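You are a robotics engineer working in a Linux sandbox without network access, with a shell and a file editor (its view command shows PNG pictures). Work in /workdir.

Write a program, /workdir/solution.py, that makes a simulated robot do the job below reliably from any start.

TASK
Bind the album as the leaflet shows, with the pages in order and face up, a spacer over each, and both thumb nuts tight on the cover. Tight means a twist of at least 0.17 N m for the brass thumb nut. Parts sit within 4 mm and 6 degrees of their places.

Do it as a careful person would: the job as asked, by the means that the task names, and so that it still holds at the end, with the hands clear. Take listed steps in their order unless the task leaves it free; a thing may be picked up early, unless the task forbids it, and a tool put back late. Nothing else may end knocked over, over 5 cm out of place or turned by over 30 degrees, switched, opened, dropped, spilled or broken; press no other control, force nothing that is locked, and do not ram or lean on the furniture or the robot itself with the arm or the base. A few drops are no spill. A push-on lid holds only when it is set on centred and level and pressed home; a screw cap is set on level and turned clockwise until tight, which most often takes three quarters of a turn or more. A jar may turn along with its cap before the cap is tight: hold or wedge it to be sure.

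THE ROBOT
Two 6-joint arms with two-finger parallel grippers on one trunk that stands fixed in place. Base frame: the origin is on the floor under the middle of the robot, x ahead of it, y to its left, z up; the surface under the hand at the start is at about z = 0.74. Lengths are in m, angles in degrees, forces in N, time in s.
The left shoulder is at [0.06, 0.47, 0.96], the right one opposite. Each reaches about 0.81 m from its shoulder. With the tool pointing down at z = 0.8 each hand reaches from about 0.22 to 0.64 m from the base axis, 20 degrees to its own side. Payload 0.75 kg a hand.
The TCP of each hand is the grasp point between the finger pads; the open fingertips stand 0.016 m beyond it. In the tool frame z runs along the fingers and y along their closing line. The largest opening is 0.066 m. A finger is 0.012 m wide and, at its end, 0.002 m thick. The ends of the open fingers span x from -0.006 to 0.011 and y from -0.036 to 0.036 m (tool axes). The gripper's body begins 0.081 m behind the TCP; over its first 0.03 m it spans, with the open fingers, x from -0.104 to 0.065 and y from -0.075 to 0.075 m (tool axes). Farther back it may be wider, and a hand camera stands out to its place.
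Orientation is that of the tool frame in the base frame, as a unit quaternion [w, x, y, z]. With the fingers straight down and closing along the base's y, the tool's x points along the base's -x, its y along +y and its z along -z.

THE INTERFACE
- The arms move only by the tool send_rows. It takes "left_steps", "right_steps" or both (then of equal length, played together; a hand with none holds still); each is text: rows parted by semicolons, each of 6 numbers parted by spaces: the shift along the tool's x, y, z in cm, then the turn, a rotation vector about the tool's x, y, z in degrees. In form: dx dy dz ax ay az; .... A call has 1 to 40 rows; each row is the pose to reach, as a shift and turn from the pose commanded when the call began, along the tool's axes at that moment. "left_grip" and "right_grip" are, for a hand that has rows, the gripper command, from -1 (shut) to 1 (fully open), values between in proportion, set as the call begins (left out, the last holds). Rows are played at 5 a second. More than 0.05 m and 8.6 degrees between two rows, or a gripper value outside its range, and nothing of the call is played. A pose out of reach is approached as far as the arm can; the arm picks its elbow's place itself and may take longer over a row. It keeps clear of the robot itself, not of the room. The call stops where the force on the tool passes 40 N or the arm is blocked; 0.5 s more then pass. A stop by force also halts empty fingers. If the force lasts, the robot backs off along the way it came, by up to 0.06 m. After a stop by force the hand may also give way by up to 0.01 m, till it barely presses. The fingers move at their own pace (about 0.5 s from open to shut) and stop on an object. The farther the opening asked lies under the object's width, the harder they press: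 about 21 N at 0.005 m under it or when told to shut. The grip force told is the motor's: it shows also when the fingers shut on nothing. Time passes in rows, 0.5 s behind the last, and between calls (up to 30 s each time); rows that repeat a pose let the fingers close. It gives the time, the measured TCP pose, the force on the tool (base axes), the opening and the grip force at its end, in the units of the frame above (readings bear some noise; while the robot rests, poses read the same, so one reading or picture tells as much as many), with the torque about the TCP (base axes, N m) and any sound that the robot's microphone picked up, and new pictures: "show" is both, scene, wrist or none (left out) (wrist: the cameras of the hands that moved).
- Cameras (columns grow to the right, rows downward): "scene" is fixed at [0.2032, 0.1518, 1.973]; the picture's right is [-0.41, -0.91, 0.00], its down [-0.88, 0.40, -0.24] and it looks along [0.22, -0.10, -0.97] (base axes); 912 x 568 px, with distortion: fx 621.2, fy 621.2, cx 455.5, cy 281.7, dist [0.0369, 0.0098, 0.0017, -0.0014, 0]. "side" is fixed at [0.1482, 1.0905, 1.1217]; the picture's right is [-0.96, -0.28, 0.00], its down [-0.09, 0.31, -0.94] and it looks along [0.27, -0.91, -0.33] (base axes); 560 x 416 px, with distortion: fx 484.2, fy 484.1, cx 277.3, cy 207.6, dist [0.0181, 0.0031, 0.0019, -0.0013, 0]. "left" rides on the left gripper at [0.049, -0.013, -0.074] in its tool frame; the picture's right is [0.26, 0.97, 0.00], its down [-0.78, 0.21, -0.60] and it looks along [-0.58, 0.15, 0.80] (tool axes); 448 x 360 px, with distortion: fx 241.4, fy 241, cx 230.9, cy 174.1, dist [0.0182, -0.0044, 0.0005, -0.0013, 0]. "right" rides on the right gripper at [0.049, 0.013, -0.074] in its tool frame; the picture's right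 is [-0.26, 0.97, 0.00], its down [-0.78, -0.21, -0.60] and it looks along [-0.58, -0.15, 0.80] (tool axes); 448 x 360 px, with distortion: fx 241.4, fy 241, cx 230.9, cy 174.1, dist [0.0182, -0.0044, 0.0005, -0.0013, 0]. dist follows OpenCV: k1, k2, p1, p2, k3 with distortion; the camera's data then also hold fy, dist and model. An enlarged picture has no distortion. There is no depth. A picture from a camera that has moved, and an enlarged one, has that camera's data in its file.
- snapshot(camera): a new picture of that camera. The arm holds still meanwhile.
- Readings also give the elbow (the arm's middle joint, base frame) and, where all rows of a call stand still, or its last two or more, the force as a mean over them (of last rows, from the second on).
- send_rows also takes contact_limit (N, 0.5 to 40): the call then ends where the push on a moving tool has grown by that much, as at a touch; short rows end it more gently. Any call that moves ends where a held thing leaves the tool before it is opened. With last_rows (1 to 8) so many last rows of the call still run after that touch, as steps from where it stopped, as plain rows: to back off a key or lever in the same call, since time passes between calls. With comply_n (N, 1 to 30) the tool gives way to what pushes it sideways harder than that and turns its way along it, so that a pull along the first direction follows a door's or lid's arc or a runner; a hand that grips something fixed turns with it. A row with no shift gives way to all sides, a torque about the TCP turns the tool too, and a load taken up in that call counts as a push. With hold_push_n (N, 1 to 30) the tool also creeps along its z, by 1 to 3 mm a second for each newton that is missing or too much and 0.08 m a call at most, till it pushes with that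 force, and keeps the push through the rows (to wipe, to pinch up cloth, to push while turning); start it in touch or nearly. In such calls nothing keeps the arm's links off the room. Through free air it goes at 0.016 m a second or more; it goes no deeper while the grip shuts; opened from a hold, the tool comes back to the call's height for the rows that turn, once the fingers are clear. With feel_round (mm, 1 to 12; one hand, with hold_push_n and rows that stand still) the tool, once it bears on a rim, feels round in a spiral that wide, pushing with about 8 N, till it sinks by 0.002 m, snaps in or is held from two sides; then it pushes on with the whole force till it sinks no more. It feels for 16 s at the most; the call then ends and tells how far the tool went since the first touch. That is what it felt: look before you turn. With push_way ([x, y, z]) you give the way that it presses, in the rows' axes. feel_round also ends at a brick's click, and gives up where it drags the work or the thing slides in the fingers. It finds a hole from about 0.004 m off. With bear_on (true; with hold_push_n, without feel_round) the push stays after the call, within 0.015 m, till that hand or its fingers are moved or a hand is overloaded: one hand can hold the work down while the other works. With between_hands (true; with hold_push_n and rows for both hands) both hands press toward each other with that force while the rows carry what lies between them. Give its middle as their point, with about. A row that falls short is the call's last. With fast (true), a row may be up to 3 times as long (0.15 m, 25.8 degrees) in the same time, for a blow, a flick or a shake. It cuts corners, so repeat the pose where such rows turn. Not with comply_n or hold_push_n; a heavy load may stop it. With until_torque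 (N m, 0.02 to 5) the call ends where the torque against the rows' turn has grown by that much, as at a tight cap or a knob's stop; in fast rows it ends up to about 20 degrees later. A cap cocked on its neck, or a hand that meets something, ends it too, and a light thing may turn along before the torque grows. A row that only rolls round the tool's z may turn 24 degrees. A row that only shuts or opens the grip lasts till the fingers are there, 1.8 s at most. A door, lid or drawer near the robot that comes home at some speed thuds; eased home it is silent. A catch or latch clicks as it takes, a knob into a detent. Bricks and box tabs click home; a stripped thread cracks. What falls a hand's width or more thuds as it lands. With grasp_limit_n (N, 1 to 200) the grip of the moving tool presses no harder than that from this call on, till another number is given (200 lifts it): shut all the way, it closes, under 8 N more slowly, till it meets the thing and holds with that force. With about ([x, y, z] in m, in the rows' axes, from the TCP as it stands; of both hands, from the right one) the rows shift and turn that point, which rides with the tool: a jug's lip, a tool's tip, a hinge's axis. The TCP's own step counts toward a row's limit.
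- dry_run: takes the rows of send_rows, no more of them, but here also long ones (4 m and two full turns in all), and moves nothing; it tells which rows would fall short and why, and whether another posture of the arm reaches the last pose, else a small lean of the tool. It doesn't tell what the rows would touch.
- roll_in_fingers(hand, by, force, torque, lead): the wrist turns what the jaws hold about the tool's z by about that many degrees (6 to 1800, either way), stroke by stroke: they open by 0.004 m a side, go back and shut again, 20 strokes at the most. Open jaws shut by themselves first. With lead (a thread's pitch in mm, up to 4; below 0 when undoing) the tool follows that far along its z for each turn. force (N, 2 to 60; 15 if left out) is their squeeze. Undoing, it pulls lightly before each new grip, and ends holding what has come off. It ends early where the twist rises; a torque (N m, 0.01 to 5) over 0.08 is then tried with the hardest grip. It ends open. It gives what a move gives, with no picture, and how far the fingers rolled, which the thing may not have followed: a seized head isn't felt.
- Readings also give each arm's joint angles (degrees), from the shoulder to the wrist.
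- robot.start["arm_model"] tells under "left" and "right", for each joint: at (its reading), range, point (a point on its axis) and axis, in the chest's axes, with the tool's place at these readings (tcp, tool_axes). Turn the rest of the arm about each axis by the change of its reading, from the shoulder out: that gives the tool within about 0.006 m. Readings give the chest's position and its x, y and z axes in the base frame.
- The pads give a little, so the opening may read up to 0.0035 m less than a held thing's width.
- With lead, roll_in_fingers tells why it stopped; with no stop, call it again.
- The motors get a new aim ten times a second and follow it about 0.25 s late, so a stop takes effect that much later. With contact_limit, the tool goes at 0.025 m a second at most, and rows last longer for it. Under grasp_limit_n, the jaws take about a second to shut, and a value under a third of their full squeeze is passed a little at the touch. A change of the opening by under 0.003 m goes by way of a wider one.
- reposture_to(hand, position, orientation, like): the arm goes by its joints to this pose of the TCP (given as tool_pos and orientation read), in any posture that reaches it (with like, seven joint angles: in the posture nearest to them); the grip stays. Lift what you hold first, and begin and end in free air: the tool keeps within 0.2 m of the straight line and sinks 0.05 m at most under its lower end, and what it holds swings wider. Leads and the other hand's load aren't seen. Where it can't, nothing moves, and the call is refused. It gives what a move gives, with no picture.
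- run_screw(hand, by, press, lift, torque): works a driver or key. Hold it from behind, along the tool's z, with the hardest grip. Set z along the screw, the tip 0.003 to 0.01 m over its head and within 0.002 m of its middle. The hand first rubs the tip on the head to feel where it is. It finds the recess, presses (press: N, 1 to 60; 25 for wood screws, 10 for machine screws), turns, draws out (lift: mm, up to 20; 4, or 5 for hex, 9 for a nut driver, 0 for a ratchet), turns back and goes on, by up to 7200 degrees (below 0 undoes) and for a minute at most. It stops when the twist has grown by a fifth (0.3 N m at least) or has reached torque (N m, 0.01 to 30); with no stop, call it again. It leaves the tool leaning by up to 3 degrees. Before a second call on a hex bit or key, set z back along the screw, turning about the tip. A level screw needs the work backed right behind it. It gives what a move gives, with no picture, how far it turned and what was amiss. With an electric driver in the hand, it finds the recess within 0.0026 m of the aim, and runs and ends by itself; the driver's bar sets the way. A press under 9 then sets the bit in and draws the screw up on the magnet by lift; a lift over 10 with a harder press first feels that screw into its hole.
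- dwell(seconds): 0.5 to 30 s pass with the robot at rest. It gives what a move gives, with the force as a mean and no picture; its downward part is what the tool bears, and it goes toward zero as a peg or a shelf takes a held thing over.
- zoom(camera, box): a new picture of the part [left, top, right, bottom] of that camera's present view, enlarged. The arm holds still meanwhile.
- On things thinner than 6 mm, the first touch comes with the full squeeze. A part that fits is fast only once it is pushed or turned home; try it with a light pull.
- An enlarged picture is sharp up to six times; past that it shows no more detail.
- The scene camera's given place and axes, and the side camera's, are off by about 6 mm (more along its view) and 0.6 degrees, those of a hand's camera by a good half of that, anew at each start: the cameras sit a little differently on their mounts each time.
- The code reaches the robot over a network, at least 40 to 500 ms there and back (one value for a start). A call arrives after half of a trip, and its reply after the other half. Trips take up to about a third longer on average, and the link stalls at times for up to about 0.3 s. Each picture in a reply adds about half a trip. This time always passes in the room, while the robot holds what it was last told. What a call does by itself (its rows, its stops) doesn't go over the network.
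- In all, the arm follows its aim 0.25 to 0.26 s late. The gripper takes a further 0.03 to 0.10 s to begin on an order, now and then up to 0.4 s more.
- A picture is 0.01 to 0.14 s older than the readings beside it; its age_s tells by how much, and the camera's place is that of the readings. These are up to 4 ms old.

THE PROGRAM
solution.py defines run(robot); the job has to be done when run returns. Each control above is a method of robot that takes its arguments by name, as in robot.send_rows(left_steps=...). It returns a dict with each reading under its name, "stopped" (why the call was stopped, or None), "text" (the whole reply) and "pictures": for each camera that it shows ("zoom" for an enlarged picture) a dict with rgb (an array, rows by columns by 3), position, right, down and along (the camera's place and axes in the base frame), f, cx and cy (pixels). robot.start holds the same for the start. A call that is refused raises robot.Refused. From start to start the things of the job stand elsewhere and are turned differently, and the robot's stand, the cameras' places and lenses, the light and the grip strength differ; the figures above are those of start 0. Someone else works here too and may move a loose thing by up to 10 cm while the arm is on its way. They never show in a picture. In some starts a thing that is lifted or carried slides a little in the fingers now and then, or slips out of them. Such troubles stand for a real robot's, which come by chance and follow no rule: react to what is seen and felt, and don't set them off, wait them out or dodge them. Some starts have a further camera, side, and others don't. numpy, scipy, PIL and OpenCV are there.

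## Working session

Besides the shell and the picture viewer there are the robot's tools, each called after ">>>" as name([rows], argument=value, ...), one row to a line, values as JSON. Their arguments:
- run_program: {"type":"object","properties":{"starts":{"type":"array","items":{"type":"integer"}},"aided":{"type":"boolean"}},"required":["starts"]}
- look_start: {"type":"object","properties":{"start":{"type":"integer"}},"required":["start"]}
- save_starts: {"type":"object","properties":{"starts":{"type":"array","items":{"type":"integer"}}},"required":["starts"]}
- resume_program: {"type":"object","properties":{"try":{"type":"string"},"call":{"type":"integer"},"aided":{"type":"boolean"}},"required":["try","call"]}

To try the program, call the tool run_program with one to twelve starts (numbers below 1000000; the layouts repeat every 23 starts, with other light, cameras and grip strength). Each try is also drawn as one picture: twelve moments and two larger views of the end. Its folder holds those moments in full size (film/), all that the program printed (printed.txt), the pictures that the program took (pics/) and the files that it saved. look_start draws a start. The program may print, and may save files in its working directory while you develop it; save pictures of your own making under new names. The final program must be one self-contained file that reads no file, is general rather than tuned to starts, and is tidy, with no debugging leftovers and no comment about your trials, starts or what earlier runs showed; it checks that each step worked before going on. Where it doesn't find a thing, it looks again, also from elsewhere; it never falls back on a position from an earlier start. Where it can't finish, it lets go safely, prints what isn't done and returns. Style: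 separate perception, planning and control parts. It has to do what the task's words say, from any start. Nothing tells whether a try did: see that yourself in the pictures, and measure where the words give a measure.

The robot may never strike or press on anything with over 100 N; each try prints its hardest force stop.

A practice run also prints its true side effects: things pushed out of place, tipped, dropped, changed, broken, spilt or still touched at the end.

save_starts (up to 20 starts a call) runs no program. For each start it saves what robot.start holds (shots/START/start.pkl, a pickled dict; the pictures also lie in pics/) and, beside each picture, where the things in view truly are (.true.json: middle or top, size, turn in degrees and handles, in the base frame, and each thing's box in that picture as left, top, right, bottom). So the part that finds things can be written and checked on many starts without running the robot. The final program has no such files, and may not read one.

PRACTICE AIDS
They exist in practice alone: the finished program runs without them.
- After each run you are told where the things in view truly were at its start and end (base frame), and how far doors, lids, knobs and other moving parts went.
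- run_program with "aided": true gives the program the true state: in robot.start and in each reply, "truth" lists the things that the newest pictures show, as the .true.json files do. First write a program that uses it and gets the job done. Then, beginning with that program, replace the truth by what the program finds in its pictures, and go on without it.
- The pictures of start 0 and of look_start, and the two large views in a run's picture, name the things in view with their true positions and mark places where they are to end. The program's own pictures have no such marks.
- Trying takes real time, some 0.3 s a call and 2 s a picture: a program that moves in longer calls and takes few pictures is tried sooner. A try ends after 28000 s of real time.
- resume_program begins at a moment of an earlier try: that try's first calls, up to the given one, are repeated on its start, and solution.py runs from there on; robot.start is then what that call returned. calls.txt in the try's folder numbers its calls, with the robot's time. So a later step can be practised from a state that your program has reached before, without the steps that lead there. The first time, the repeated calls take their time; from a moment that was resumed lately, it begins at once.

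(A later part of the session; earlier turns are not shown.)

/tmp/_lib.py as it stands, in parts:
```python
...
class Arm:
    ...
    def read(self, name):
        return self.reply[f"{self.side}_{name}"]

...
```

>>> run_program(starts=[201,202,203,204,205,206,207,208,209,210,211,212])

```text
start 201: the program ran to its end; ended at 1805 s after 744 calls; force stops 0; side effects: none; picture: runs/054_start201/film.png
truly, at the start (base frame, m): album back middle [0.558, 0.073, 0.777], turned -106.0 degrees; orange album page middle [0.304, 0.219, 0.745], turned -87.0 degrees; album spacer middle [0.6, -0.328, 0.744], turned 104.0 degrees; green album page middle [0.308, -0.149, 0.745], turned -90.0 degrees; album spacer middle [0.626, -0.087, 0.744], turned 41.0 degrees; purple album page middle [0.554, 0.469, 0.745], turned 148.0 degrees; album spacer middle [0.439, -0.103, 0.744], turned 104.0 degrees; yellow album page middle [0.291, 0.47, 0.745], turned -94.0 degrees; album spacer middle [0.42, 0.13, 0.744], turned -27.0 degrees; pink album page middle [0.551, 0.275, 0.745], turned -3.0 degrees; album spacer middle [0.552, -0.191, 0.744], turned 78.0 degrees; album cover middle [0.338, -0.34, 0.747], turned -100.0 degrees; brass thumb nut middle [0.278, 0.044, 0.746], turned 136.0 degrees; brass thumb nut middle [0.409, 0.288, 0.746], turned -89.0 degrees; album leaflet middle [0.789, 0.119, 0.873], turned -90.0 degrees
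truly, at the end (base frame, m): album back middle [0.388, -0.267, 0.777], turned -88.0 degrees; orange album page middle [0.389, -0.274, 0.75], turned -88.0 degrees; album spacer middle [0.386, -0.204, 0.773], turned -88.0 degrees; green album page middle [0.389, -0.273, 0.761], turned -88.0 degrees; album spacer middle [0.386, -0.205, 0.784], turned -88.0 degrees; purple album page middle [0.387, -0.274, 0.772], turned -88.0 degrees; album spacer middle [0.386, -0.206, 0.751], turned -88.0 degrees; yellow album page middle [0.388, -0.274, 0.783], turned -88.0 degrees; album spacer middle [0.385, -0.205, 0.795], turned 92.0 degrees; pink album page middle [0.388, -0.274, 0.794], turned -88.0 degrees; album spacer middle [0.385, -0.205, 0.762], turned -88.0 degrees; album cover middle [0.388, -0.267, 0.807], turned -88.0 degrees; brass thumb nut middle [0.354, -0.206, 0.811], turned 77.0 degrees; brass thumb nut middle [0.418, -0.204, 0.811], turned -157.0 degrees
While threading the spacer: the right arm was stopped in row 3 (right hand): the held thing left the tool; the commanded pose is now the measured one
The album is bound.

start 202: the program ran to its end; ended at 1274 s after 610 calls; force stops 0; side effects: none; picture: runs/054_start202/film.png
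truly, at the start (base frame, m): album back middle [0.459, -0.017, 0.777], turned -91.0 degrees; orange album page middle [0.376, 0.169, 0.745], turned -96.0 degrees; album spacer middle [0.534, -0.151, 0.744], turned -91.0 degrees; green album page middle [0.348, -0.235, 0.745], turned -95.0 degrees; album spacer middle [0.601, -0.493, 0.744], turned -100.0 degrees; purple album page middle [0.672, 0.403, 0.745], turned -22.0 degrees; album spacer middle [0.727, -0.243, 0.744], turned -179.0 degrees; yellow album page middle [0.351, 0.369, 0.745], turned 76.0 degrees; album spacer middle [0.547, -0.39, 0.744], turned -80.0 degrees; pink album page middle [0.526, 0.215, 0.745], turned -102.0 degrees; album spacer middle [0.583, -0.292, 0.744], turned 60.0 degrees; album cover middle [0.358, -0.457, 0.747], turned 102.0 degrees; brass thumb nut middle [0.299, -0.071, 0.746], turned 11.0 degrees; brass thumb nut middle [0.49, -0.225, 0.746], turned -144.0 degrees
truly, at the end (base frame, m): album back middle [0.371, -0.252, 0.777], turned -83.0 degrees; orange album page middle [0.371, -0.259, 0.75], turned -84.0 degrees; album spacer middle [0.364, -0.191, 0.773], turned 96.0 degrees; green album page middle [0.371, -0.258, 0.761], turned -84.0 degrees; album spacer middle [0.363, -0.191, 0.784], turned 96.0 degrees; purple album page middle [0.371, -0.259, 0.772], turned -84.0 degrees; album spacer middle [0.363, -0.191, 0.795], turned 96.0 degrees; yellow album page middle [0.371, -0.258, 0.783], turned -84.0 degrees; album spacer middle [0.364, -0.191, 0.751], turned 96.0 degrees; pink album page middle [0.371, -0.259, 0.794], turned -84.0 degrees; album spacer middle [0.364, -0.191, 0.762], turned -84.0 degrees; album cover middle [0.371, -0.252, 0.807], turned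 -84.0 degrees; brass thumb nut middle [0.332, -0.194, 0.811], turned -18.0 degrees; brass thumb nut middle [0.396, -0.187, 0.811], turned -153.0 degrees
The album is bound.

start 203: the program ran to its end; ended at 2133 s after 826 calls; force stops 0; side effects: none; picture: runs/054_start203/film.png
truly, at the start (base frame, m): album back middle [0.512, 0.068, 0.777], turned 79.0 degrees; orange album page middle [0.296, 0.256, 0.745], turned -86.0 degrees; album spacer middle [0.503, -0.076, 0.744], turned -96.0 degrees; green album page middle [0.309, -0.167, 0.745], turned -89.0 degrees; album spacer middle [0.461, -0.14, 0.744], turned -102.0 degrees; purple album page middle [0.559, 0.51, 0.745], turned -102.0 degrees; album spacer middle [0.591, -0.385, 0.744], turned 110.0 degrees; yellow album page middle [0.306, 0.554, 0.745], turned 74.0 degrees; album spacer middle [0.486, -0.26, 0.744], turned -93.0 degrees; pink album page middle [0.508, 0.284, 0.745], turned -94.0 degrees; album spacer middle [0.472, -0.322, 0.744], turned -90.0 degrees; album cover middle [0.325, -0.357, 0.747], turned -76.0 degrees; brass thumb nut middle [0.385, 0.025, 0.746], turned -127.0 degrees; brass thumb nut middle [0.414, -0.045, 0.746], turned 177.0 degrees; album leaflet middle [0.744, -0.016, 0.873], turned -95.0 degrees
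truly, at the end (base frame, m): album back middle [0.356, -0.235, 0.777], turned -138.0 degrees; orange album page middle [0.352, -0.24, 0.75], turned -138.0 degrees; album spacer middle [0.403, -0.193, 0.762], turned 42.0 degrees; green album page middle [0.352, -0.239, 0.761], turned -138.0 degrees; album spacer middle [0.402, -0.194, 0.751], turned 42.0 degrees; purple album page middle [0.351, -0.239, 0.772], turned -138.0 degrees; album spacer middle [0.402, -0.193, 0.795], turned -138.0 degrees; yellow album page middle [0.351, -0.239, 0.783], turned -138.0 degrees; album spacer middle [0.402, -0.194, 0.784], turned -138.0 degrees; pink album page middle [0.352, -0.24, 0.794], turned -138.0 degrees; album spacer middle [0.403, -0.194, 0.773], turned 42.0 degrees; album cover middle [0.357, -0.235, 0.807], turned -138.0 degrees; brass thumb nut middle [0.424, -0.217, 0.81], turned -114.0 degrees; brass thumb nut middle [0.381, -0.17, 0.811], turned 60.0 degrees
While threading the pink page: the right arm was stopped in row 9 (right hand): the held thing left the tool; the commanded pose is now the measured one
While checking the nuts: the nut is not on its post
While checking the nuts: the right arm was stopped in row 8 (right hand): the held thing left the tool; the commanded pose is now the measured one
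While checking the nuts: the right arm was stopped in row 14 (right hand): the held thing left the tool; the commanded pose is now the measured one
The album is bound.

start 204: the program ran to its end; ended at 1555 s after 667 calls; force stops 0; side effects: none; picture: runs/054_start204/film.png
truly, at the start (base frame, m): album back middle [0.537, 0.092, 0.777], turned 179.0 degrees; orange album page middle [0.306, 0.253, 0.745], turned -85.0 degrees; album spacer middle [0.647, -0.168, 0.744], turned -72.0 degrees; green album page middle [0.301, -0.088, 0.745], turned -96.0 degrees; album spacer middle [0.523, -0.093, 0.744], turned -63.0 degrees; purple album page middle [0.524, 0.51, 0.745], turned -55.0 degrees; album spacer middle [0.443, -0.222, 0.744], turned 88.0 degrees; yellow album page middle [0.322, 0.448, 0.745], turned -94.0 degrees; album spacer middle [0.561, -0.443, 0.744], turned 22.0 degrees; pink album page middle [0.473, 0.273, 0.745], turned -86.0 degrees; album spacer middle [0.427, -0.316, 0.744], turned -18.0 degrees; album cover middle [0.292, -0.336, 0.747], turned -91.0 degrees; brass thumb nut middle [0.575, 0.234, 0.746], turned -16.0 degrees; brass thumb nut middle [0.435, -0.045, 0.746], turned -173.0 degrees; album leaflet middle [0.785, 0.126, 0.873], turned -98.0 degrees
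truly, at the end (base frame, m): album back middle [0.474, -0.276, 0.777], turned -62.0 degrees; orange album page middle [0.477, -0.281, 0.75], turned -62.0 degrees; album spacer middle [0.445, -0.221, 0.795], turned 118.0 degrees; green album page middle [0.476, -0.282, 0.761], turned -63.0 degrees; album spacer middle [0.445, -0.221, 0.762], turned 117.0 degrees; purple album page middle [0.477, -0.282, 0.772], turned -63.0 degrees; album spacer middle [0.445, -0.221, 0.784], turned 118.0 degrees; yellow album page middle [0.477, -0.282, 0.783], turned -63.0 degrees; album spacer middle [0.445, -0.221, 0.751], turned -62.0 degrees; pink album page middle [0.477, -0.282, 0.794], turned -63.0 degrees; album spacer middle [0.445, -0.221, 0.773], turned -63.0 degrees; album cover middle [0.474, -0.275, 0.807], turned -62.0 degrees; brass thumb nut middle [0.473, -0.206, 0.811], turned -52.0 degrees; brass thumb nut middle [0.417, -0.236, 0.811], turned 155.0 degrees
The album is bound.

start 205: the program ran to its end; ended at 1920 s after 649 calls; force stops 0; side effects: none; picture: runs/054_start205/film.png
truly, at the start (base frame, m): album back middle [0.428, 0.137, 0.777], turned -92.0 degrees; orange album page middle [0.255, 0.282, 0.745], turned -87.0 degrees; album spacer middle [0.409, -0.001, 0.744], turned 50.0 degrees; green album page middle [0.243, -0.107, 0.745], turned -94.0 degrees; album spacer middle [0.362, -0.157, 0.744], turned -9.0 degrees; purple album page middle [0.486, 0.513, 0.745], turned -90.0 degrees; album spacer middle [0.494, -0.058, 0.744], turned -171.0 degrees; yellow album page middle [0.262, 0.51, 0.745], turned -104.0 degrees; album spacer middle [0.567, -0.209, 0.744], turned 112.0 degrees; pink album page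 middle [0.417, 0.319, 0.745], turned -92.0 degrees; album spacer middle [0.525, -0.326, 0.744], turned -87.0 degrees; album cover middle [0.328, -0.322, 0.747], turned -102.0 degrees; brass thumb nut middle [0.296, 0.121, 0.746], turned 82.0 degrees; brass thumb nut middle [0.535, 0.032, 0.746], turned -109.0 degrees; album leaflet middle [0.712, 0.214, 0.873], turned -76.0 degrees
truly, at the end (base frame, m): album back middle [0.374, -0.316, 0.777], turned -84.0 degrees; orange album page middle [0.374, -0.322, 0.75], turned -85.0 degrees; album spacer middle [0.368, -0.254, 0.784], turned -85.0 degrees; green album page middle [0.374, -0.323, 0.761], turned -85.0 degrees; album spacer middle [0.368, -0.255, 0.751], turned 96.0 degrees; purple album page middle [0.375, -0.322, 0.772], turned -84.0 degrees; album spacer middle [0.369, -0.254, 0.795], turned 95.0 degrees; yellow album page middle [0.375, -0.323, 0.783], turned -85.0 degrees; album spacer middle [0.368, -0.255, 0.773], turned -85.0 degrees; pink album page middle [0.375, -0.323, 0.794], turned -85.0 degrees; album spacer middle [0.367, -0.255, 0.762], turned 95.0 degrees; album cover middle [0.374, -0.316, 0.807], turned -85.0 degrees; brass thumb nut middle [0.336, -0.258, 0.811], turned 20.0 degrees; brass thumb nut middle [0.4, -0.252, 0.811], turned 148.0 degrees
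The album is bound.

start 206: the program ran to its end; ended at 1638 s after 676 calls; force stops 0; side effects: none; picture: runs/054_start206/film.png
truly, at the start (base frame, m): album back middle [0.432, 0.03, 0.777], turned -90.0 degrees; orange album page middle [0.302, 0.216, 0.745], turned -86.0 degrees; album spacer middle [0.565, -0.034, 0.744], turned 3.0 degrees; green album page middle [0.318, -0.142, 0.745], turned -171.0 degrees; album spacer middle [0.565, -0.188, 0.744], turned -111.0 degrees; purple album page middle [0.517, 0.524, 0.745], turned -97.0 degrees; album spacer middle [0.399, -0.249, 0.744], turned -80.0 degrees; yellow album page middle [0.319, 0.494, 0.745], turned 91.0 degrees; album spacer middle [0.562, -0.27, 0.744], turned -95.0 degrees; pink album page middle [0.503, 0.274, 0.745], turned -39.0 degrees; album spacer middle [0.522, -0.386, 0.744], turned -11.0 degrees; album cover middle [0.305, -0.372, 0.747], turned -88.0 degrees; brass thumb nut middle [0.33, 0.013, 0.746], turned 42.0 degrees; brass thumb nut middle [0.442, -0.116, 0.746], turned -20.0 degrees
truly, at the end (base frame, m): album back middle [0.424, -0.29, 0.777], turned -82.0 degrees; orange album page middle [0.425, -0.296, 0.75], turned -82.0 degrees; album spacer middle [0.415, -0.228, 0.795], turned -82.0 degrees; green album page middle [0.424, -0.296, 0.761], turned -82.0 degrees; album spacer middle [0.416, -0.228, 0.784], turned 98.0 degrees; purple album page middle [0.423, -0.296, 0.772], turned -83.0 degrees; album spacer middle [0.415, -0.229, 0.762], turned -82.0 degrees; yellow album page middle [0.425, -0.296, 0.783], turned -82.0 degrees; album spacer middle [0.415, -0.228, 0.773], turned 97.0 degrees; pink album page middle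 [0.424, -0.296, 0.794], turned -82.0 degrees; album spacer middle [0.415, -0.228, 0.751], turned 98.0 degrees; album cover middle [0.423, -0.289, 0.807], turned -82.0 degrees; brass thumb nut middle [0.447, -0.224, 0.811], turned -107.0 degrees; brass thumb nut middle [0.384, -0.233, 0.811], turned -83.0 degrees
The album is bound.

start 207: the program ran to its end; ended at 1407 s after 630 calls; force stops 0; side effects: none; picture: runs/054_start207/film.png
truly, at the start (base frame, m): album back middle [0.606, 0.064, 0.777], turned -14.0 degrees; orange album page middle [0.383, 0.334, 0.745], turned -85.0 degrees; album spacer middle [0.483, -0.057, 0.744], turned -172.0 degrees; green album page middle [0.362, -0.054, 0.745], turned 100.0 degrees; album spacer middle [0.647, -0.265, 0.744], turned 130.0 degrees; purple album page middle [0.585, 0.5, 0.745], turned 74.0 degrees; album spacer middle [0.614, -0.433, 0.744], turned 30.0 degrees; yellow album page middle [0.368, 0.534, 0.745], turned -68.0 degrees; album spacer middle [0.512, -0.235, 0.744], turned 72.0 degrees; pink album page middle [0.609, 0.259, 0.745], turned -48.0 degrees; album spacer middle [0.475, -0.414, 0.744], turned -43.0 degrees; album cover middle [0.35, -0.297, 0.747], turned -90.0 degrees; brass thumb nut middle [0.446, 0.068, 0.746], turned -165.0 degrees; brass thumb nut middle [0.535, -0.153, 0.746], turned -19.0 degrees
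truly, at the end (base frame, m): album back middle [0.353, -0.273, 0.777], turned -93.0 degrees; orange album page middle [0.354, -0.28, 0.75], turned -92.0 degrees; album spacer middle [0.356, -0.211, 0.784], turned 87.0 degrees; green album page middle [0.352, -0.28, 0.761], turned -93.0 degrees; album spacer middle [0.356, -0.211, 0.795], turned -93.0 degrees; purple album page middle [0.353, -0.279, 0.772], turned -93.0 degrees; album spacer middle [0.357, -0.211, 0.773], turned -93.0 degrees; yellow album page middle [0.353, -0.28, 0.783], turned -93.0 degrees; album spacer middle [0.356, -0.211, 0.762], turned -93.0 degrees; pink album page middle [0.352, -0.279, 0.794], turned -93.0 degrees; album spacer middle [0.357, -0.211, 0.751], turned 87.0 degrees; album cover middle [0.353, -0.273, 0.807], turned -93.0 degrees; brass thumb nut middle [0.389, -0.213, 0.811], turned 97.0 degrees; brass thumb nut middle [0.325, -0.209, 0.811], turned -89.0 degrees
The album is bound.

start 208: the program ran to its end; ended at 1850 s after 664 calls; force stops 0; side effects: none; picture: runs/054_start208/film.png
truly, at the start (base frame, m): album back middle [0.481, 0.025, 0.777], turned -110.0 degrees; orange album page middle [0.316, 0.152, 0.745], turned 99.0 degrees; album spacer middle [0.47, -0.1, 0.744], turned -95.0 degrees; green album page middle [0.331, -0.167, 0.745], turned -90.0 degrees; album spacer middle [0.551, -0.184, 0.744], turned -67.0 degrees; purple album page middle [0.539, 0.466, 0.745], turned 2.0 degrees; album spacer middle [0.477, -0.252, 0.744], turned -89.0 degrees; yellow album page middle [0.29, 0.391, 0.745], turned -89.0 degrees; album spacer middle [0.51, -0.367, 0.744], turned -124.0 degrees; pink album page middle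 [0.463, 0.233, 0.745], turned -98.0 degrees; album spacer middle [0.546, -0.492, 0.744], turned -83.0 degrees; album cover middle [0.3, -0.38, 0.747], turned -87.0 degrees; brass thumb nut middle [0.228, -0.158, 0.746], turned 28.0 degrees; brass thumb nut middle [0.345, -0.023, 0.746], turned -93.0 degrees; album leaflet middle [0.742, 0.139, 0.873], turned -75.0 degrees
truly, at the end (base frame, m): album back middle [0.429, -0.254, 0.777], turned -61.0 degrees; orange album page middle [0.433, -0.259, 0.75], turned -61.0 degrees; album spacer middle [0.399, -0.2, 0.773], turned 119.0 degrees; green album page middle [0.431, -0.26, 0.761], turned -62.0 degrees; album spacer middle [0.4, -0.2, 0.795], turned 119.0 degrees; purple album page middle [0.433, -0.259, 0.772], turned -61.0 degrees; album spacer middle [0.399, -0.2, 0.762], turned 118.0 degrees; yellow album page middle [0.433, -0.259, 0.783], turned -61.0 degrees; album spacer middle [0.4, -0.2, 0.751], turned 119.0 degrees; pink album page middle [0.433, -0.26, 0.794], turned -61.0 degrees; album spacer middle [0.4, -0.199, 0.784], turned 119.0 degrees; album cover middle [0.429, -0.254, 0.807], turned -61.0 degrees; brass thumb nut middle [0.428, -0.184, 0.811], turned -29.0 degrees; brass thumb nut middle [0.371, -0.215, 0.811], turned -115.0 degrees
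While threading the cover: the right arm was stopped in row 8 (right hand): the held thing left the tool; the commanded pose is now the measured one
While threading the cover: the right arm was stopped in row 8 (right hand): the held thing left the tool; the commanded pose is now the measured one
The album is bound.

start 209: the program ran to its end; ended at 1405 s after 630 calls; force stops 0; side effects: none; picture: runs/054_start209/film.png
truly, at the start (base frame, m): album back middle [0.384, 0.013, 0.777], turned -101.0 degrees; orange album page middle [0.286, 0.199, 0.745], turned -89.0 degrees; album spacer middle [0.525, -0.14, 0.744], turned 94.0 degrees; green album page middle [0.318, -0.204, 0.745], turned -76.0 degrees; album spacer middle [0.495, -0.203, 0.744], turned -97.0 degrees; purple album page middle [0.57, 0.49, 0.745], turned 119.0 degrees; album spacer middle [0.485, -0.266, 0.744], turned -80.0 degrees; yellow album page middle [0.316, 0.431, 0.745], turned -91.0 degrees; album spacer middle [0.551, -0.077, 0.744], turned -107.0 degrees; pink album page middle [0.487, 0.223, 0.745], turned -73.0 degrees; album spacer middle [0.48, -0.394, 0.744], turned -163.0 degrees; album cover middle [0.326, -0.425, 0.747], turned 58.0 degrees; brass thumb nut middle [0.509, 0.096, 0.746], turned -37.0 degrees; brass thumb nut middle [0.281, 0.043, 0.746], turned 38.0 degrees
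truly, at the end (base frame, m): album back middle [0.336, -0.208, 0.777], turned -87.0 degrees; orange album page middle [0.337, -0.214, 0.75], turned -87.0 degrees; album spacer middle [0.333, -0.146, 0.784], turned -87.0 degrees; green album page middle [0.337, -0.215, 0.761], turned -87.0 degrees; album spacer middle [0.334, -0.146, 0.773], turned 92.0 degrees; purple album page middle [0.336, -0.214, 0.772], turned -88.0 degrees; album spacer middle [0.333, -0.146, 0.762], turned 93.0 degrees; yellow album page middle [0.336, -0.215, 0.783], turned -87.0 degrees; album spacer middle [0.333, -0.146, 0.795], turned 93.0 degrees; pink album page middle [0.336, -0.214, 0.794], turned -87.0 degrees; album spacer middle [0.334, -0.146, 0.751], turned 93.0 degrees; album cover middle [0.337, -0.207, 0.807], turned -87.0 degrees; brass thumb nut middle [0.365, -0.144, 0.811], turned -101.0 degrees; brass thumb nut middle [0.301, -0.148, 0.811], turned -60.0 degrees
The album is bound.

start 210: the program ran to its end; ended at 1429 s after 608 calls; force stops 0; side effects: none; picture: runs/054_start210/film.png
truly, at the start (base frame, m): album back middle [0.543, 0.022, 0.777], turned 162.0 degrees; orange album page middle [0.314, 0.224, 0.745], turned -72.0 degrees; album spacer middle [0.538, -0.128, 0.744], turned -87.0 degrees; green album page middle [0.318, -0.197, 0.745], turned -86.0 degrees; album spacer middle [0.522, -0.187, 0.744], turned -82.0 degrees; purple album page middle [0.615, 0.448, 0.745], turned -45.0 degrees; album spacer middle [0.289, 0.006, 0.744], turned 92.0 degrees; yellow album page middle [0.339, 0.435, 0.745], turned -4.0 degrees; album spacer middle [0.532, -0.34, 0.744], turned -84.0 degrees; pink album page middle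 [0.525, 0.208, 0.745], turned -157.0 degrees; album spacer middle [0.477, -0.421, 0.744], turned -140.0 degrees; album cover middle [0.33, -0.463, 0.747], turned 92.0 degrees; brass thumb nut middle [0.234, 0.057, 0.746], turned -7.0 degrees; brass thumb nut middle [0.353, 0.058, 0.746], turned 71.0 degrees
truly, at the end (base frame, m): album back middle [0.361, -0.251, 0.777], turned -89.0 degrees; orange album page middle [0.362, -0.257, 0.75], turned -89.0 degrees; album spacer middle [0.36, -0.189, 0.795], turned 91.0 degrees; green album page middle [0.36, -0.258, 0.761], turned -90.0 degrees; album spacer middle [0.36, -0.189, 0.784], turned 91.0 degrees; purple album page middle [0.361, -0.258, 0.772], turned -89.0 degrees; album spacer middle [0.36, -0.189, 0.762], turned -89.0 degrees; yellow album page middle [0.361, -0.258, 0.783], turned -89.0 degrees; album spacer middle [0.361, -0.189, 0.751], turned 91.0 degrees; pink album page middle [0.361, -0.257, 0.794], turned -89.0 degrees; album spacer middle [0.36, -0.189, 0.773], turned 91.0 degrees; album cover middle [0.361, -0.251, 0.807], turned -89.0 degrees; brass thumb nut middle [0.328, -0.19, 0.811], turned -124.0 degrees; brass thumb nut middle [0.392, -0.189, 0.811], turned -33.0 degrees
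The album is bound.

start 211: the program ran to its end; ended at 1802 s after 670 calls; force stops 0; side effects: none; picture: runs/054_start211/film.png
truly, at the start (base frame, m): album back middle [0.376, 0.08, 0.777], turned -94.0 degrees; orange album page middle [0.36, 0.295, 0.745], turned 62.0 degrees; album spacer middle [0.509, 0.084, 0.744], turned -142.0 degrees; green album page middle [0.376, -0.13, 0.745], turned -82.0 degrees; album spacer middle [0.579, -0.101, 0.744], turned -75.0 degrees; purple album page middle [0.594, 0.459, 0.745], turned -180.0 degrees; album spacer middle [0.555, -0.175, 0.744], turned -77.0 degrees; yellow album page middle [0.368, 0.52, 0.745], turned 76.0 degrees; album spacer middle [0.642, -0.237, 0.744], turned -97.0 degrees; pink album page middle [0.569, 0.266, 0.745], turned -79.0 degrees; album spacer middle [0.539, -0.367, 0.744], turned 150.0 degrees; album cover middle [0.382, -0.34, 0.747], turned -167.0 degrees; brass thumb nut middle [0.591, 0.132, 0.746], turned 163.0 degrees; brass thumb nut middle [0.482, -0.011, 0.746], turned -103.0 degrees
truly, at the end (base frame, m): album back middle [0.424, -0.301, 0.777], turned -81.0 degrees; orange album page middle [0.425, -0.307, 0.75], turned -80.0 degrees; album spacer middle [0.414, -0.24, 0.795], turned 99.0 degrees; green album page middle [0.425, -0.307, 0.761], turned -81.0 degrees; album spacer middle [0.414, -0.24, 0.784], turned 99.0 degrees; purple album page middle [0.425, -0.308, 0.772], turned -81.0 degrees; album spacer middle [0.414, -0.24, 0.762], turned 99.0 degrees; yellow album page middle [0.425, -0.308, 0.783], turned -81.0 degrees; album spacer middle [0.414, -0.24, 0.773], turned 99.0 degrees; pink album page middle [0.424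, -0.308, 0.794], turned -81.0 degrees; album spacer middle [0.414, -0.24, 0.751], turned -80.0 degrees; album cover middle [0.424, -0.301, 0.807], turned -81.0 degrees; brass thumb nut middle [0.445, -0.235, 0.811], turned 117.0 degrees; brass thumb nut middle [0.382, -0.246, 0.811], turned -122.0 degrees
While threading the green page: the right arm was stopped in row 13 (right hand): the held thing left the tool; the commanded pose is now the measured one
The album is bound.

start 212: the program ran to its end; ended at 1877 s after 704 calls; force stops 0; side effects: none; picture: runs/054_start212/film.png
truly, at the start (base frame, m): album back middle [0.509, 0.0, 0.777], turned 5.0 degrees; orange album page middle [0.406, 0.173, 0.745], turned -84.0 degrees; album spacer middle [0.607, -0.131, 0.744], turned 27.0 degrees; green album page middle [0.396, -0.242, 0.745], turned -89.0 degrees; album spacer middle [0.502, -0.105, 0.744], turned 87.0 degrees; purple album page middle [0.622, 0.405, 0.745], turned 88.0 degrees; album spacer middle [0.569, -0.323, 0.744], turned -121.0 degrees; yellow album page middle [0.434, 0.399, 0.745], turned -103.0 degrees; album spacer middle [0.709, -0.219, 0.744], turned -19.0 degrees; pink album page middle [0.6, 0.162, 0.745], turned 13.0 degrees; album spacer middle [0.734, -0.398, 0.744], turned 87.0 degrees; album cover middle [0.432, -0.434, 0.747], turned -95.0 degrees; brass thumb nut middle [0.35, -0.016, 0.746], turned 1.0 degrees; brass thumb nut middle [0.369, -0.079, 0.746], turned -23.0 degrees
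truly, at the end (base frame, m): album back middle [0.383, -0.237, 0.777], turned -92.0 degrees; orange album page middle [0.383, -0.242, 0.75], turned -92.0 degrees; album spacer middle [0.385, -0.175, 0.773], turned -92.0 degrees; green album page middle [0.381, -0.243, 0.761], turned -93.0 degrees; album spacer middle [0.385, -0.174, 0.762], turned -92.0 degrees; purple album page middle [0.382, -0.243, 0.772], turned -92.0 degrees; album spacer middle [0.385, -0.174, 0.751], turned 88.0 degrees; yellow album page middle [0.383, -0.242, 0.783], turned -92.0 degrees; album spacer middle [0.385, -0.174, 0.795], turned 88.0 degrees; pink album page middle [0.382, -0.243, 0.794], turned -93.0 degrees; album spacer middle [0.384, -0.174, 0.784], turned -92.0 degrees; album cover middle [0.382, -0.236, 0.807], turned -92.0 degrees; brass thumb nut middle [0.417, -0.176, 0.811], turned -164.0 degrees; brass thumb nut middle [0.353, -0.174, 0.811], turned -42.0 degrees
The album is bound.
```

View /workdir/runs/054_start203/film.png

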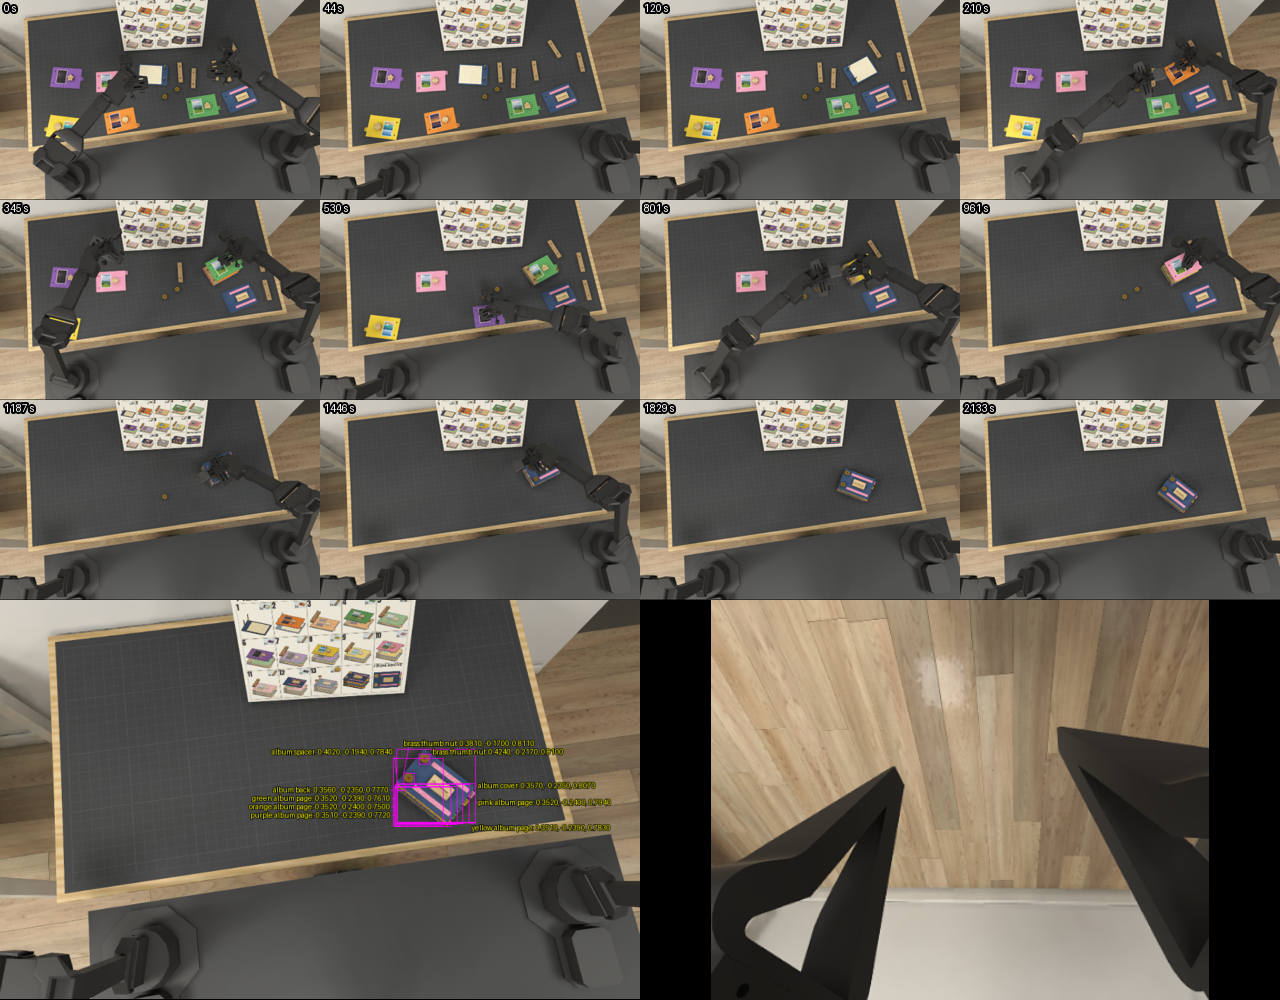

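```bash
cd /workdir; cp solution.py dev/old/final_054.py; sed -n '640,830p' runs/054_start203/calls.txt | cut -c1-170 | grep -n "torque\|repost\|snapshot" | head -70; head -3 runs/054_start203/calls.txt | cut -c1-300
```

```text
57:696 1819.1 s reposture_to
59:698 1829.0 s reposture_to
60:699 1829.3 s snapshot
79:718 1876.7 s reposture_to
82:721 1886.9 s reposture_to
83:722 1887.2 s snapshot
95:734 1920.2 s reposture_to
98:737 1930.4 s reposture_to
99:738 1930.7 s snapshot
185:824 2123.2 s reposture_to
187:826 2132.7 s reposture_to
1 2.5 s reposture_to
2 2.8 s zoom
3 5.7 s reposture_to
```

```bash
cd /workdir/runs/054_start203; ls; ls pics | sed -n '$p'; awk 'NR>=600{printf "%s:%.1f%s ", $1, $2-p, substr($4,1,1)} {p=$2}' calls.txt; echo; ls pics | awk -F_ '$1>=640' | grep png | tr '\n' ' '; cat pics/$(ls pics | grep right.json | tail -1)
```

```text
calls.txt
film
film.png
pics
printed.txt
solution.py
876_right.png
600:1.4s 601:6.0s 602:1.4s 603:1.4s 604:3.8s 605:3.2s 606:3.4s 607:1.1s 608:1.6s 609:1.4s 610:2.1s 611:1.6s 612:1.6s 613:1.7s 614:1.7s 615:1.4s 616:5.4s 617:1.6s 618:2.6s 619:2.9s 620:0.3z 621:2.0s 622:2.9s 623:3.2s 624:1.4s 625:1.5s 626:1.5s 627:1.7s 628:1.6s 629:3.6s 630:3.1s 631:0.3z 632:1.7s 633:3.2s 634:3.4s 635:3.3s 636:1.2s 637:1.6s 638:1.4s 639:3.4s 640:1.6s 641:3.0s 642:2.9s 643:0.3z 644:1.9s 645:3.0s 646:3.2s 647:3.2s 648:1.1s 649:1.6s 650:1.4s 651:1.8s 652:1.6s 653:3.7s 654:3.0s 655:0.3z 656:1.8s 657:3.2s 658:3.4s 659:3.4s 660:1.6s 661:1.6s 662:1.4s 663:5.4s 664:1.4s 665:1.4s 666:1.7s 667:3.2s 668:3.4s 669:3.4s 670:1.6s 671:2.0s 672:1.5s 673:1.5s 674:1.7s 675:1.4s 676:3.2s 677:3.4s 678:1.6s 679:1.7s 680:1.3s 681:6.3s 682:1.4s 683:1.6s 684:1.6s 685:3.2s 686:3.3s 687:3.4s 688:1.2s 689:1.6s 690:1.4s 691:7.0s 692:1.4s 693:1.5s 694:3.8s 695:3.4s 696:1.2r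 697:8.8s 698:1.1r 699:0.3s 700:8.1s 701:3.1s 702:0.4z 703:2.3s 704:3.2s 705:1.2s 706:1.6s 707:1.4s 708:6.2s 709:1.4s 710:1.5s 711:1.6s 712:3.2s 713:3.4s 714:1.2s 715:1.6s 716:1.4s 717:3.6s 718:1.0r 719:1.7s 720:7.4s 721:1.1r 722:0.3s 723:7.7s 724:2.9s 725:0.3z 726:2.4s 727:3.0s 728:3.1s 729:3.2s 730:1.2s 731:1.6s 732:1.4s 733:5.2s 734:1.0r 735:1.6s 736:7.5s 737:1.1r 738:0.3s 739:7.6s 740:2.9s 741:0.3z 742:2.4s 743:2.9s 744:1.7s 745:1.6s 746:1.4s 747:5.9s 748:1.4s 749:1.4s 750:1.6s 751:3.0s 752:1.2s 753:1.6s 754:1.4s 755:1.6s 756:1.6s 757:1.5s 758:3.0s 759:3.2s 760:3.2s 761:1.2s 762:1.6s 763:1.4s 764:1.2s 765:1.6s 766:1.2s 767:3.1s 768:3.2s 769:3.2s 770:1.6s 771:1.7s 772:1.4s 773:1.5s 774:1.7s 775:5.4s 776:3.2s 777:0.4z 778:2.5s 779:3.0s 780:1.2s 781:1.6s 782:1.4s 783:5.4s 784:1.2s 785:1.4s 786:1.6s 787:3.2s 788:1.6s 789:1.7s 790:1.4s 791:1.2s 792:1.6s 793:1.2s 794:2.9s 795:3.2s 796:3.2s 797:1.6s 798:1.6s 799:1.5s 800:3.2s 801:1.6s 802:5.4s 803:3.0s 804:0.3z 805:2.6s 806:3.0s 807:3.2s 808:3.2s 809:1.6s 810:1.7s 811:1.4s 812:5.6s 813:1.6s 814:4.4s 815:3.0s 816:0.3z 817:2.6s 818:3.0s 819:1.2s 820:1.6s 821:1.4s 822:2.8s 823:1.6s 824:1.0r 825:8.5s 826:1.0r 
643_right.png 644_right.png 651_right.png 659_right.png 660_right.png 661_right.png 667_right.png 673_right.png 675_zoom.png 676_right.png 677_right.png 678_right.png 684_right.png 686_zoom.png 687_right.png 688_right.png 689_right.png 690_right.png 696_right.png 699_zoom.png 700_right.png 701_right.png 702_right.png 703_right.png 709_right.png 711_zoom.png 712_right.png 713_right.png 714_right.png 715_right.png 722_right.png 723_right.png 724_right.png 725_right.png 731_right.png 732_right.png 733_right.png 741_right.png 742_right.png 743_right.png 744_right.png 751_right.png 752_right.png 756_scene.png 757_right.png 759_zoom.png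 760_right.png 761_right.png 768_right.png 769_right.png 770_right.png 779_scene.png 780_right.png 782_zoom.png 783_right.png 784_right.png 785_right.png 786_right.png 795_scene.png 796_right.png 798_zoom.png 799_right.png 800_right.png 807_right.png 808_right.png 814_right.png 815_right.png 816_right.png 817_right.png 823_right.png 824_right.png 825_right.png 826_right.png 832_right.png 834_zoom.png 835_right.png 836_right.png 844_right.png 845_right.png 851_right.png 852_right.png 853_right.png 854_right.png 860_right.png 862_zoom.png 863_right.png 864_right.png 865_right.png 866_right.png 872_right.png 874_zoom.png 875_right.png 876_right.png {"position": [0.4273, -0.176, 0.8983], "right": [-0.0945, -0.9935, -0.064], "down": [-0.7908, 0.0359, 0.611], "along": [-0.6048, 0.1084, -0.789], "f": 241.4, "cx": 230.9, "cy": 174.1, "fy": 241.0, "dist": [0.0182, -0.0044, 0.0005, -0.0013, 0], "model": "radial", "age_s": 0.049}
```

```bash
cd /workdir/dev; cat > /tmp/k1.py <<'E'
import glob,re
rows=[]
for f in sorted(glob.glob('/workdir/runs/0*_start*/say.txt')):
    r=int(f.split('/')[-2][:3])
    if r<44: continue
    L=open(f).read().split('\n')
    g=[float(l.split()[3]) for l in L if ' closed ' in l]
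    st=[l for l in L if ' stroke 0.24' in l]
    if not g or not st: continue
    n=sum(' False' in l for l in st)
    rows.append((sorted(g)[len(g)//2],f.split('/')[-2],len(st),n,sum('TROUBLE check' in l or 'not on its post' in l for l in L)))
for r in sorted(rows): print(r[0],r[1][-3:],'%d/%d'%(r[3],r[2]),'T'*r[4],end=' | ')
print()
for f in sorted(glob.glob('/workdir/runs/0*_start*/say.txt')):
    r=int(f.split('/')[-2][:3])
    if r<44: continue
    L=[l for l in open(f).read().split('\n') if ' stroke ' in l]
    for i,l in enumerate(L):
        if ' stroke 0.24 False' in l:
            print(f.split('/')[-2],l[:120]); 
            if i+1<len(L): print('            ',L[i+1][:120])
E
python /tmp/k1.py
```

```text
21.0 115 0/6  | 21.0 147 2/8 TTT | 22.0 127 0/6  | 22.0 176 2/8 T | 22.0 148 1/7 T | 22.1 158 0/6  | 22.9 t59 1/7 T | 24.0 129 0/6  | 24.1 126 0/6  | 24.9 155 0/6  | 25.0 t48 1/7 T | 25.0 114 1/7 T | 26.9 132 0/6  | 26.9 141 0/6  | 28.0 122 0/6  | 28.0 139 0/6  | 28.1 112 0/6  | 28.8 t60 0/6  | 29.0 124 0/6  | 29.0 131 1/7  | 29.0 153 0/6  | 29.1 162 1/8  | 29.9 t57 0/6  | 30.0 t52 0/6  | 30.1 t61 0/6  | 30.9 136 0/6  | 31.0 157 0/6  | 31.0 160 0/6  | 31.9 152 0/6  | 32.0 174 0/6  | 32.8 119 0/6  | 32.8 135 0/6  | 32.8 149 0/6  | 32.9 t51 0/6  | 32.9 111 0/6  | 32.9 120 0/6  | 32.9 151 0/6  | 32.9 178 0/6  | 32.9 143 0/6  | 32.9 144 0/6  | 32.9 145 0/6  | 32.9 161 0/6  | 33.0 t58 0/6  | 33.0 113 0/6  | 33.0 117 0/6  | 33.0 118 0/6  | 33.0 123 0/6  | 33.0 125 0/6  | 33.0 128 0/6  | 33.0 130 0/6  | 33.0 134 0/6  | 33.0 133 0/6  | 33.0 179 0/6  | 33.0 138 0/6  | 33.0 140 0/6  | 33.0 142 0/6  | 33.0 146 0/6  | 33.0 150 0/6  | 33.0 154 0/6  | 33.1 116 0/6  | 33.1 121 0/6  | 33.1 156 0/6  | 33.1 137 0/6  | 33.1 159 0/6  | 
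044_start48 [645] stroke 0.24 False 63 [-0.7, -1.6, 12.9] 0.0226 [0.16, -0.27, 0.36] z 71.8 0.0 -4.6 5.4
             [653] stroke 0.12 True 6 [-0.1, -0.7, 11.7] 0.0178 [0.08, -0.16, -0.2] z 70.4 -0.1 -1.4 -0.4
044_start59 [686] stroke 0.24 False 63 [0.9, 1.0, 14.2] 0.0215 [0.02, 0.01, 0.28] z 69.0 0.1 -4.4 5.2
             [695] stroke 0.12 True 28 [-1.1, -0.1, 14.5] 0.0224 [0.05, -0.02, -0.15] z 69.6 -0.3 -4.8 -0.2
047_start114 [580] stroke 0.24 False 64 [-2.0, -0.9, 12.1] 0.0196 [-0.03, 0.06, 0.45] z 71.5 -0.3 -1.8 12.5
             [588] stroke 0.12 True 30 [0.3, 0.9, 14.0] 0.0108 [-0.15, 0.06, 0.03] z 73.1 -0.1 -4.1 -0.7
051_start131 [618] stroke 0.24 False 65 [-3.4, -2.1, 12.4] 0.0214 [0.07, 0.0, 0.11] z 69.5 -0.2 -4.9 6.2
             [627] stroke 0.12 True 27 [-4.2, -2.4, 13.1] 0.0219 [0.32, 0.08, -0.2] z 70.8 -0.3 -4.1 0.0
051_start176 [670] stroke 0.24 False 64 [1.3, 1.9, 13.9] 0.0206 [-0.02, -0.02, 0.36] z 70.6 -0.5 -3.4 10.8
             [679] stroke 0.12 True 23 [-2.4, 0.0, 12.6] 0.0216 [0.0, -0.1, -0.12] z 70.4 -0.5 -3.1 -0.7
051_start176 [804] stroke 0.24 False 64 [2.0, 0.4, 12.8] 0.0216 [0.11, -0.32, 0.19] z 67.9 -0.9 -3.8 8.4
             [821] stroke 0.24 True 23 [3.2, 2.3, 12.8] 0.0216 [0.01, -0.05, -0.21] z 70.4 -0.4 -2.4 1.5
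053_start147 [759] stroke 0.24 False 64 [0.2, -0.1, 11.5] 0.0217 [0.05, 0.07, 0.2] z 69.2 -2.5 -4.4 5.2
             [778] stroke 0.24 True 22 [-1.5, -1.2, 10.5] 0.022 [0.06, 0.02, -0.06] z 70.2 -0.3 -2.6 -0.6
053_start147 [809] stroke 0.24 False 63 [0.6, -0.5, 11.2] 0.0217 [0.01, -0.03, 0.38] z 72.0 -2.2 -7.2 5.1
             [819] stroke 0.12 True 25 [-3.0, -1.1, 10.5] 0.0 [0.09, -0.04, -0.04] z 70.2 -3.2 -5.5 0.1
053_start148 [697] stroke 0.24 False 63 [1.0, 0.6, 13.3] 0.0216 [0.07, 0.09, 0.07] z 69.0 -0.4 -5.2 5.7
             [707] stroke 0.12 True 199 [-0.4, 0.0, 13.2] 0.023 [0.05, 0.02, -0.17] z 69.1 -0.7 -5.4 1.4
053_start162 [720] stroke 0.24 False 63 [0.0, -1.3, 12.4] 0.0213 [0.02, -0.03, 0.18] z 67.8 -0.0 -2.5 6.4
             [728] stroke 0.12 True 27 [-2.0, -1.7, 15.9] 0.0214 [-0.05, 0.05, -0.35] z 69.1 -0.1 -3.6 0.2
```

```bash
cd /workdir/runs; for f in $(grep -l "EXP" */say.txt); do echo $f; grep "EXP\|stroke" $f | cut -c1-110; done | head -70; grep CHECKPOINT 053_start158/say.txt | tail -3;  grep CHECKPOINT 053_start147/say.txt | tail -3
```

```text
045_start58/say.txt
[582] stroke 0.24 True 26 [-1.2, -0.7, 12.8] 0.0212 [-0.06, 0.13, -0.15] z 71.7 -0.4 -2.7 3.0
[591] stroke 0.24 True 24 [-0.4, 0.0, 12.2] 0.0212 [-0.06, 0.16, -0.17] z 70.9 -0.3 -3.0 2.0
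[602] EXP -1 q6 -6.6 Mz -0.18 Fz 8.6 z 72.2 op 0.0229 nut-cover -173.0 cover -53.0
[603] EXP -1 q6 -11.5 Mz -0.2 Fz 6.3 z 71.8 op 0.0226 nut-cover -173.0 cover -53.0
[604] EXP -1 q6 -17.1 Mz 0.0 Fz 7.6 z 71.5 op 0.022 nut-cover -173.0 cover -53.0
[605] EXP -1 q6 -22.3 Mz -0.08 Fz 7.9 z 71.2 op 0.0212 nut-cover -173.0 cover -53.0
[606] EXP -1 q6 -26.1 Mz -0.27 Fz 6.2 z 71.1 op 0.0212 nut-cover -173.0 cover -53.0
[607] EXP -1 q6 -31.7 Mz -0.27 Fz 6.1 z 71.0 op 0.0212 nut-cover -169.0 cover -53.0
[608] EXP -1 q6 -36.0 Mz -0.24 Fz 6.6 z 71.0 op 0.0212 nut-cover -164.0 cover -53.0
[609] EXP -1 q6 -41.7 Mz -0.17 Fz 6.2 z 71.0 op 0.0212 nut-cover -159.0 cover -53.0
[610] EXP -1 q6 -46.9 Mz -0.14 Fz 7.0 z 70.9 op 0.0212 nut-cover -154.0 cover -53.0
[611] EXP -1 q6 -52.2 Mz -0.13 Fz 6.4 z 71.0 op 0.0212 nut-cover -148.0 cover -53.0
[612] EXP -1 q6 -56.4 Mz -0.19 Fz 6.8 z 70.9 op 0.0212 nut-cover -144.0 cover -53.0
[613] EXP -1 q6 -61.8 Mz -0.11 Fz 5.8 z 70.9 op 0.0212 nut-cover -139.0 cover -53.0
[614] EXP -1 q6 -66.7 Mz -0.07 Fz 6.5 z 70.9 op 0.0212 nut-cover -134.0 cover -53.0
[615] EXP -1 q6 -71.9 Mz -0.03 Fz 5.6 z 70.9 op 0.0212 nut-cover -129.0 cover -53.0
[622] EXP 1 q6 2.2 Mz 0.13 Fz 6.1 z 71.9 op 0.0229 nut-cover -132.0 cover -53.0
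[623] EXP 1 q6 5.8 Mz 0.15 Fz 10.3 z 71.8 op 0.0229 nut-cover -135.0 cover -53.0
[624] EXP 1 q6 9.9 Mz 0.16 Fz 7.1 z 71.8 op 0.0229 nut-cover -140.0 cover -53.0
[625] EXP 1 q6 14.2 Mz 0.18 Fz 5.4 z 71.9 op 0.0229 nut-cover -144.0 cover -53.0
[626] EXP 1 q6 17.9 Mz 0.18 Fz 8.2 z 71.9 op 0.0229 nut-cover -147.0 cover -53.0
[627] EXP 1 q6 22.1 Mz 0.25 Fz 9.8 z 71.8 op 0.0229 nut-cover -151.0 cover -53.0
[628] EXP 1 q6 25.4 Mz 0.25 Fz 5.9 z 71.9 op 0.0229 nut-cover -154.0 cover -53.0
[629] EXP 1 q6 30.1 Mz 0.08 Fz 8.1 z 71.6 op 0.0223 nut-cover -155.0 cover -53.0
[630] EXP 1 q6 34.0 Mz 0.13 Fz 7.5 z 71.8 op 0.022 nut-cover -155.0 cover -53.0
[631] EXP 1 q6 37.6 Mz 0.15 Fz 8.6 z 71.7 op 0.0215 nut-cover -155.0 cover -53.0
[632] EXP 1 q6 41.4 Mz 0.21 Fz 7.7 z 71.5 op 0.0212 nut-cover -155.0 cover -53.0
[633] EXP 1 q6 45.3 Mz 0.21 Fz 7.9 z 71.4 op 0.0212 nut-cover -156.0 cover -53.0
[634] EXP 1 q6 49.5 Mz 0.2 Fz 7.3 z 71.3 op 0.0212 nut-cover -159.0 cover -53.0
[635] EXP 1 q6 53.7 Mz 0.2 Fz 4.9 z 71.3 op 0.0212 nut-cover -162.0 cover -53.0
[636] EXP 1 q6 57.7 Mz 0.24 Fz 6.8 z 71.2 op 0.0212 nut-cover -165.0 cover -53.0
[637] EXP 1 q6 61.4 Mz 0.32 Fz 9.1 z 71.1 op 0.0212 nut-cover -167.0 cover -53.0
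[638] EXP 1 q6 65.6 Mz 0.31 Fz 4.4 z 71.1 op 0.0212 nut-cover -171.0 cover -53.0
[639] EXP 1 q6 69.5 Mz 0.31 Fz 6.0 z 71.1 op 0.0212 nut-cover -172.0 cover -54.0
[640] EXP 1 q6 74.0 Mz 0.35 Fz 5.3 z 71.0 op 0.0212 nut-cover -174.0 cover -54.0
[641] EXP 1 q6 77.8 Mz 0.32 Fz 7.0 z 70.9 op 0.0215 nut-cover -174.0 cover -54.0
[642] EXP 1 q6 81.8 Mz 0.23 Fz 5.2 z 70.9 op 0.0212 nut-cover -175.0 cover -54.0
[643] EXP 1 q6 85.7 Mz 0.31 Fz 3.7 z 70.9 op 0.0209 nut-cover -178.0 cover -54.0
[650] EXP -1 q6 -5.5 Mz -0.12 Fz 7.3 z 72.2 op 0.0226 nut-cover -178.0 cover -54.0
[651] EXP -1 q6 -11.1 Mz -0.03 Fz 9.4 z 71.9 op 0.0217 nut-cover -178.0 cover -54.0
[652] EXP -1 q6 -16.2 Mz -0.08 Fz 8.4 z 71.7 op 0.0212 nut-cover -178.0 cover -54.0
[653] EXP -1 q6 -20.7 Mz -0.2 Fz 6.9 z 71.5 op 0.0212 nut-cover -178.0 cover -54.0
[654] EXP -1 q6 -25.5 Mz -0.33 Fz 7.8 z 71.4 op 0.0212 nut-cover -176.0 cover -54.0
[655] EXP -1 q6 -30.0 Mz -0.35 Fz 7.2 z 71.4 op 0.0212 nut-cover -172.0 cover -54.0
[656] EXP -1 q6 -35.9 Mz -0.2 Fz 4.9 z 71.3 op 0.0212 nut-cover -167.0 cover -54.0
[657] EXP -1 q6 -40.5 Mz -0.26 Fz 6.1 z 71.3 op 0.0212 nut-cover -162.0 cover -54.0
[606] CHECKPOINT checking a nut
[616] CHECKPOINT checking a nut
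[626] CHECKPOINT checking a nut
[779] CHECKPOINT checking a nut
[790] CHECKPOINT checking a nut
[800] CHECKPOINT checking a nut
```

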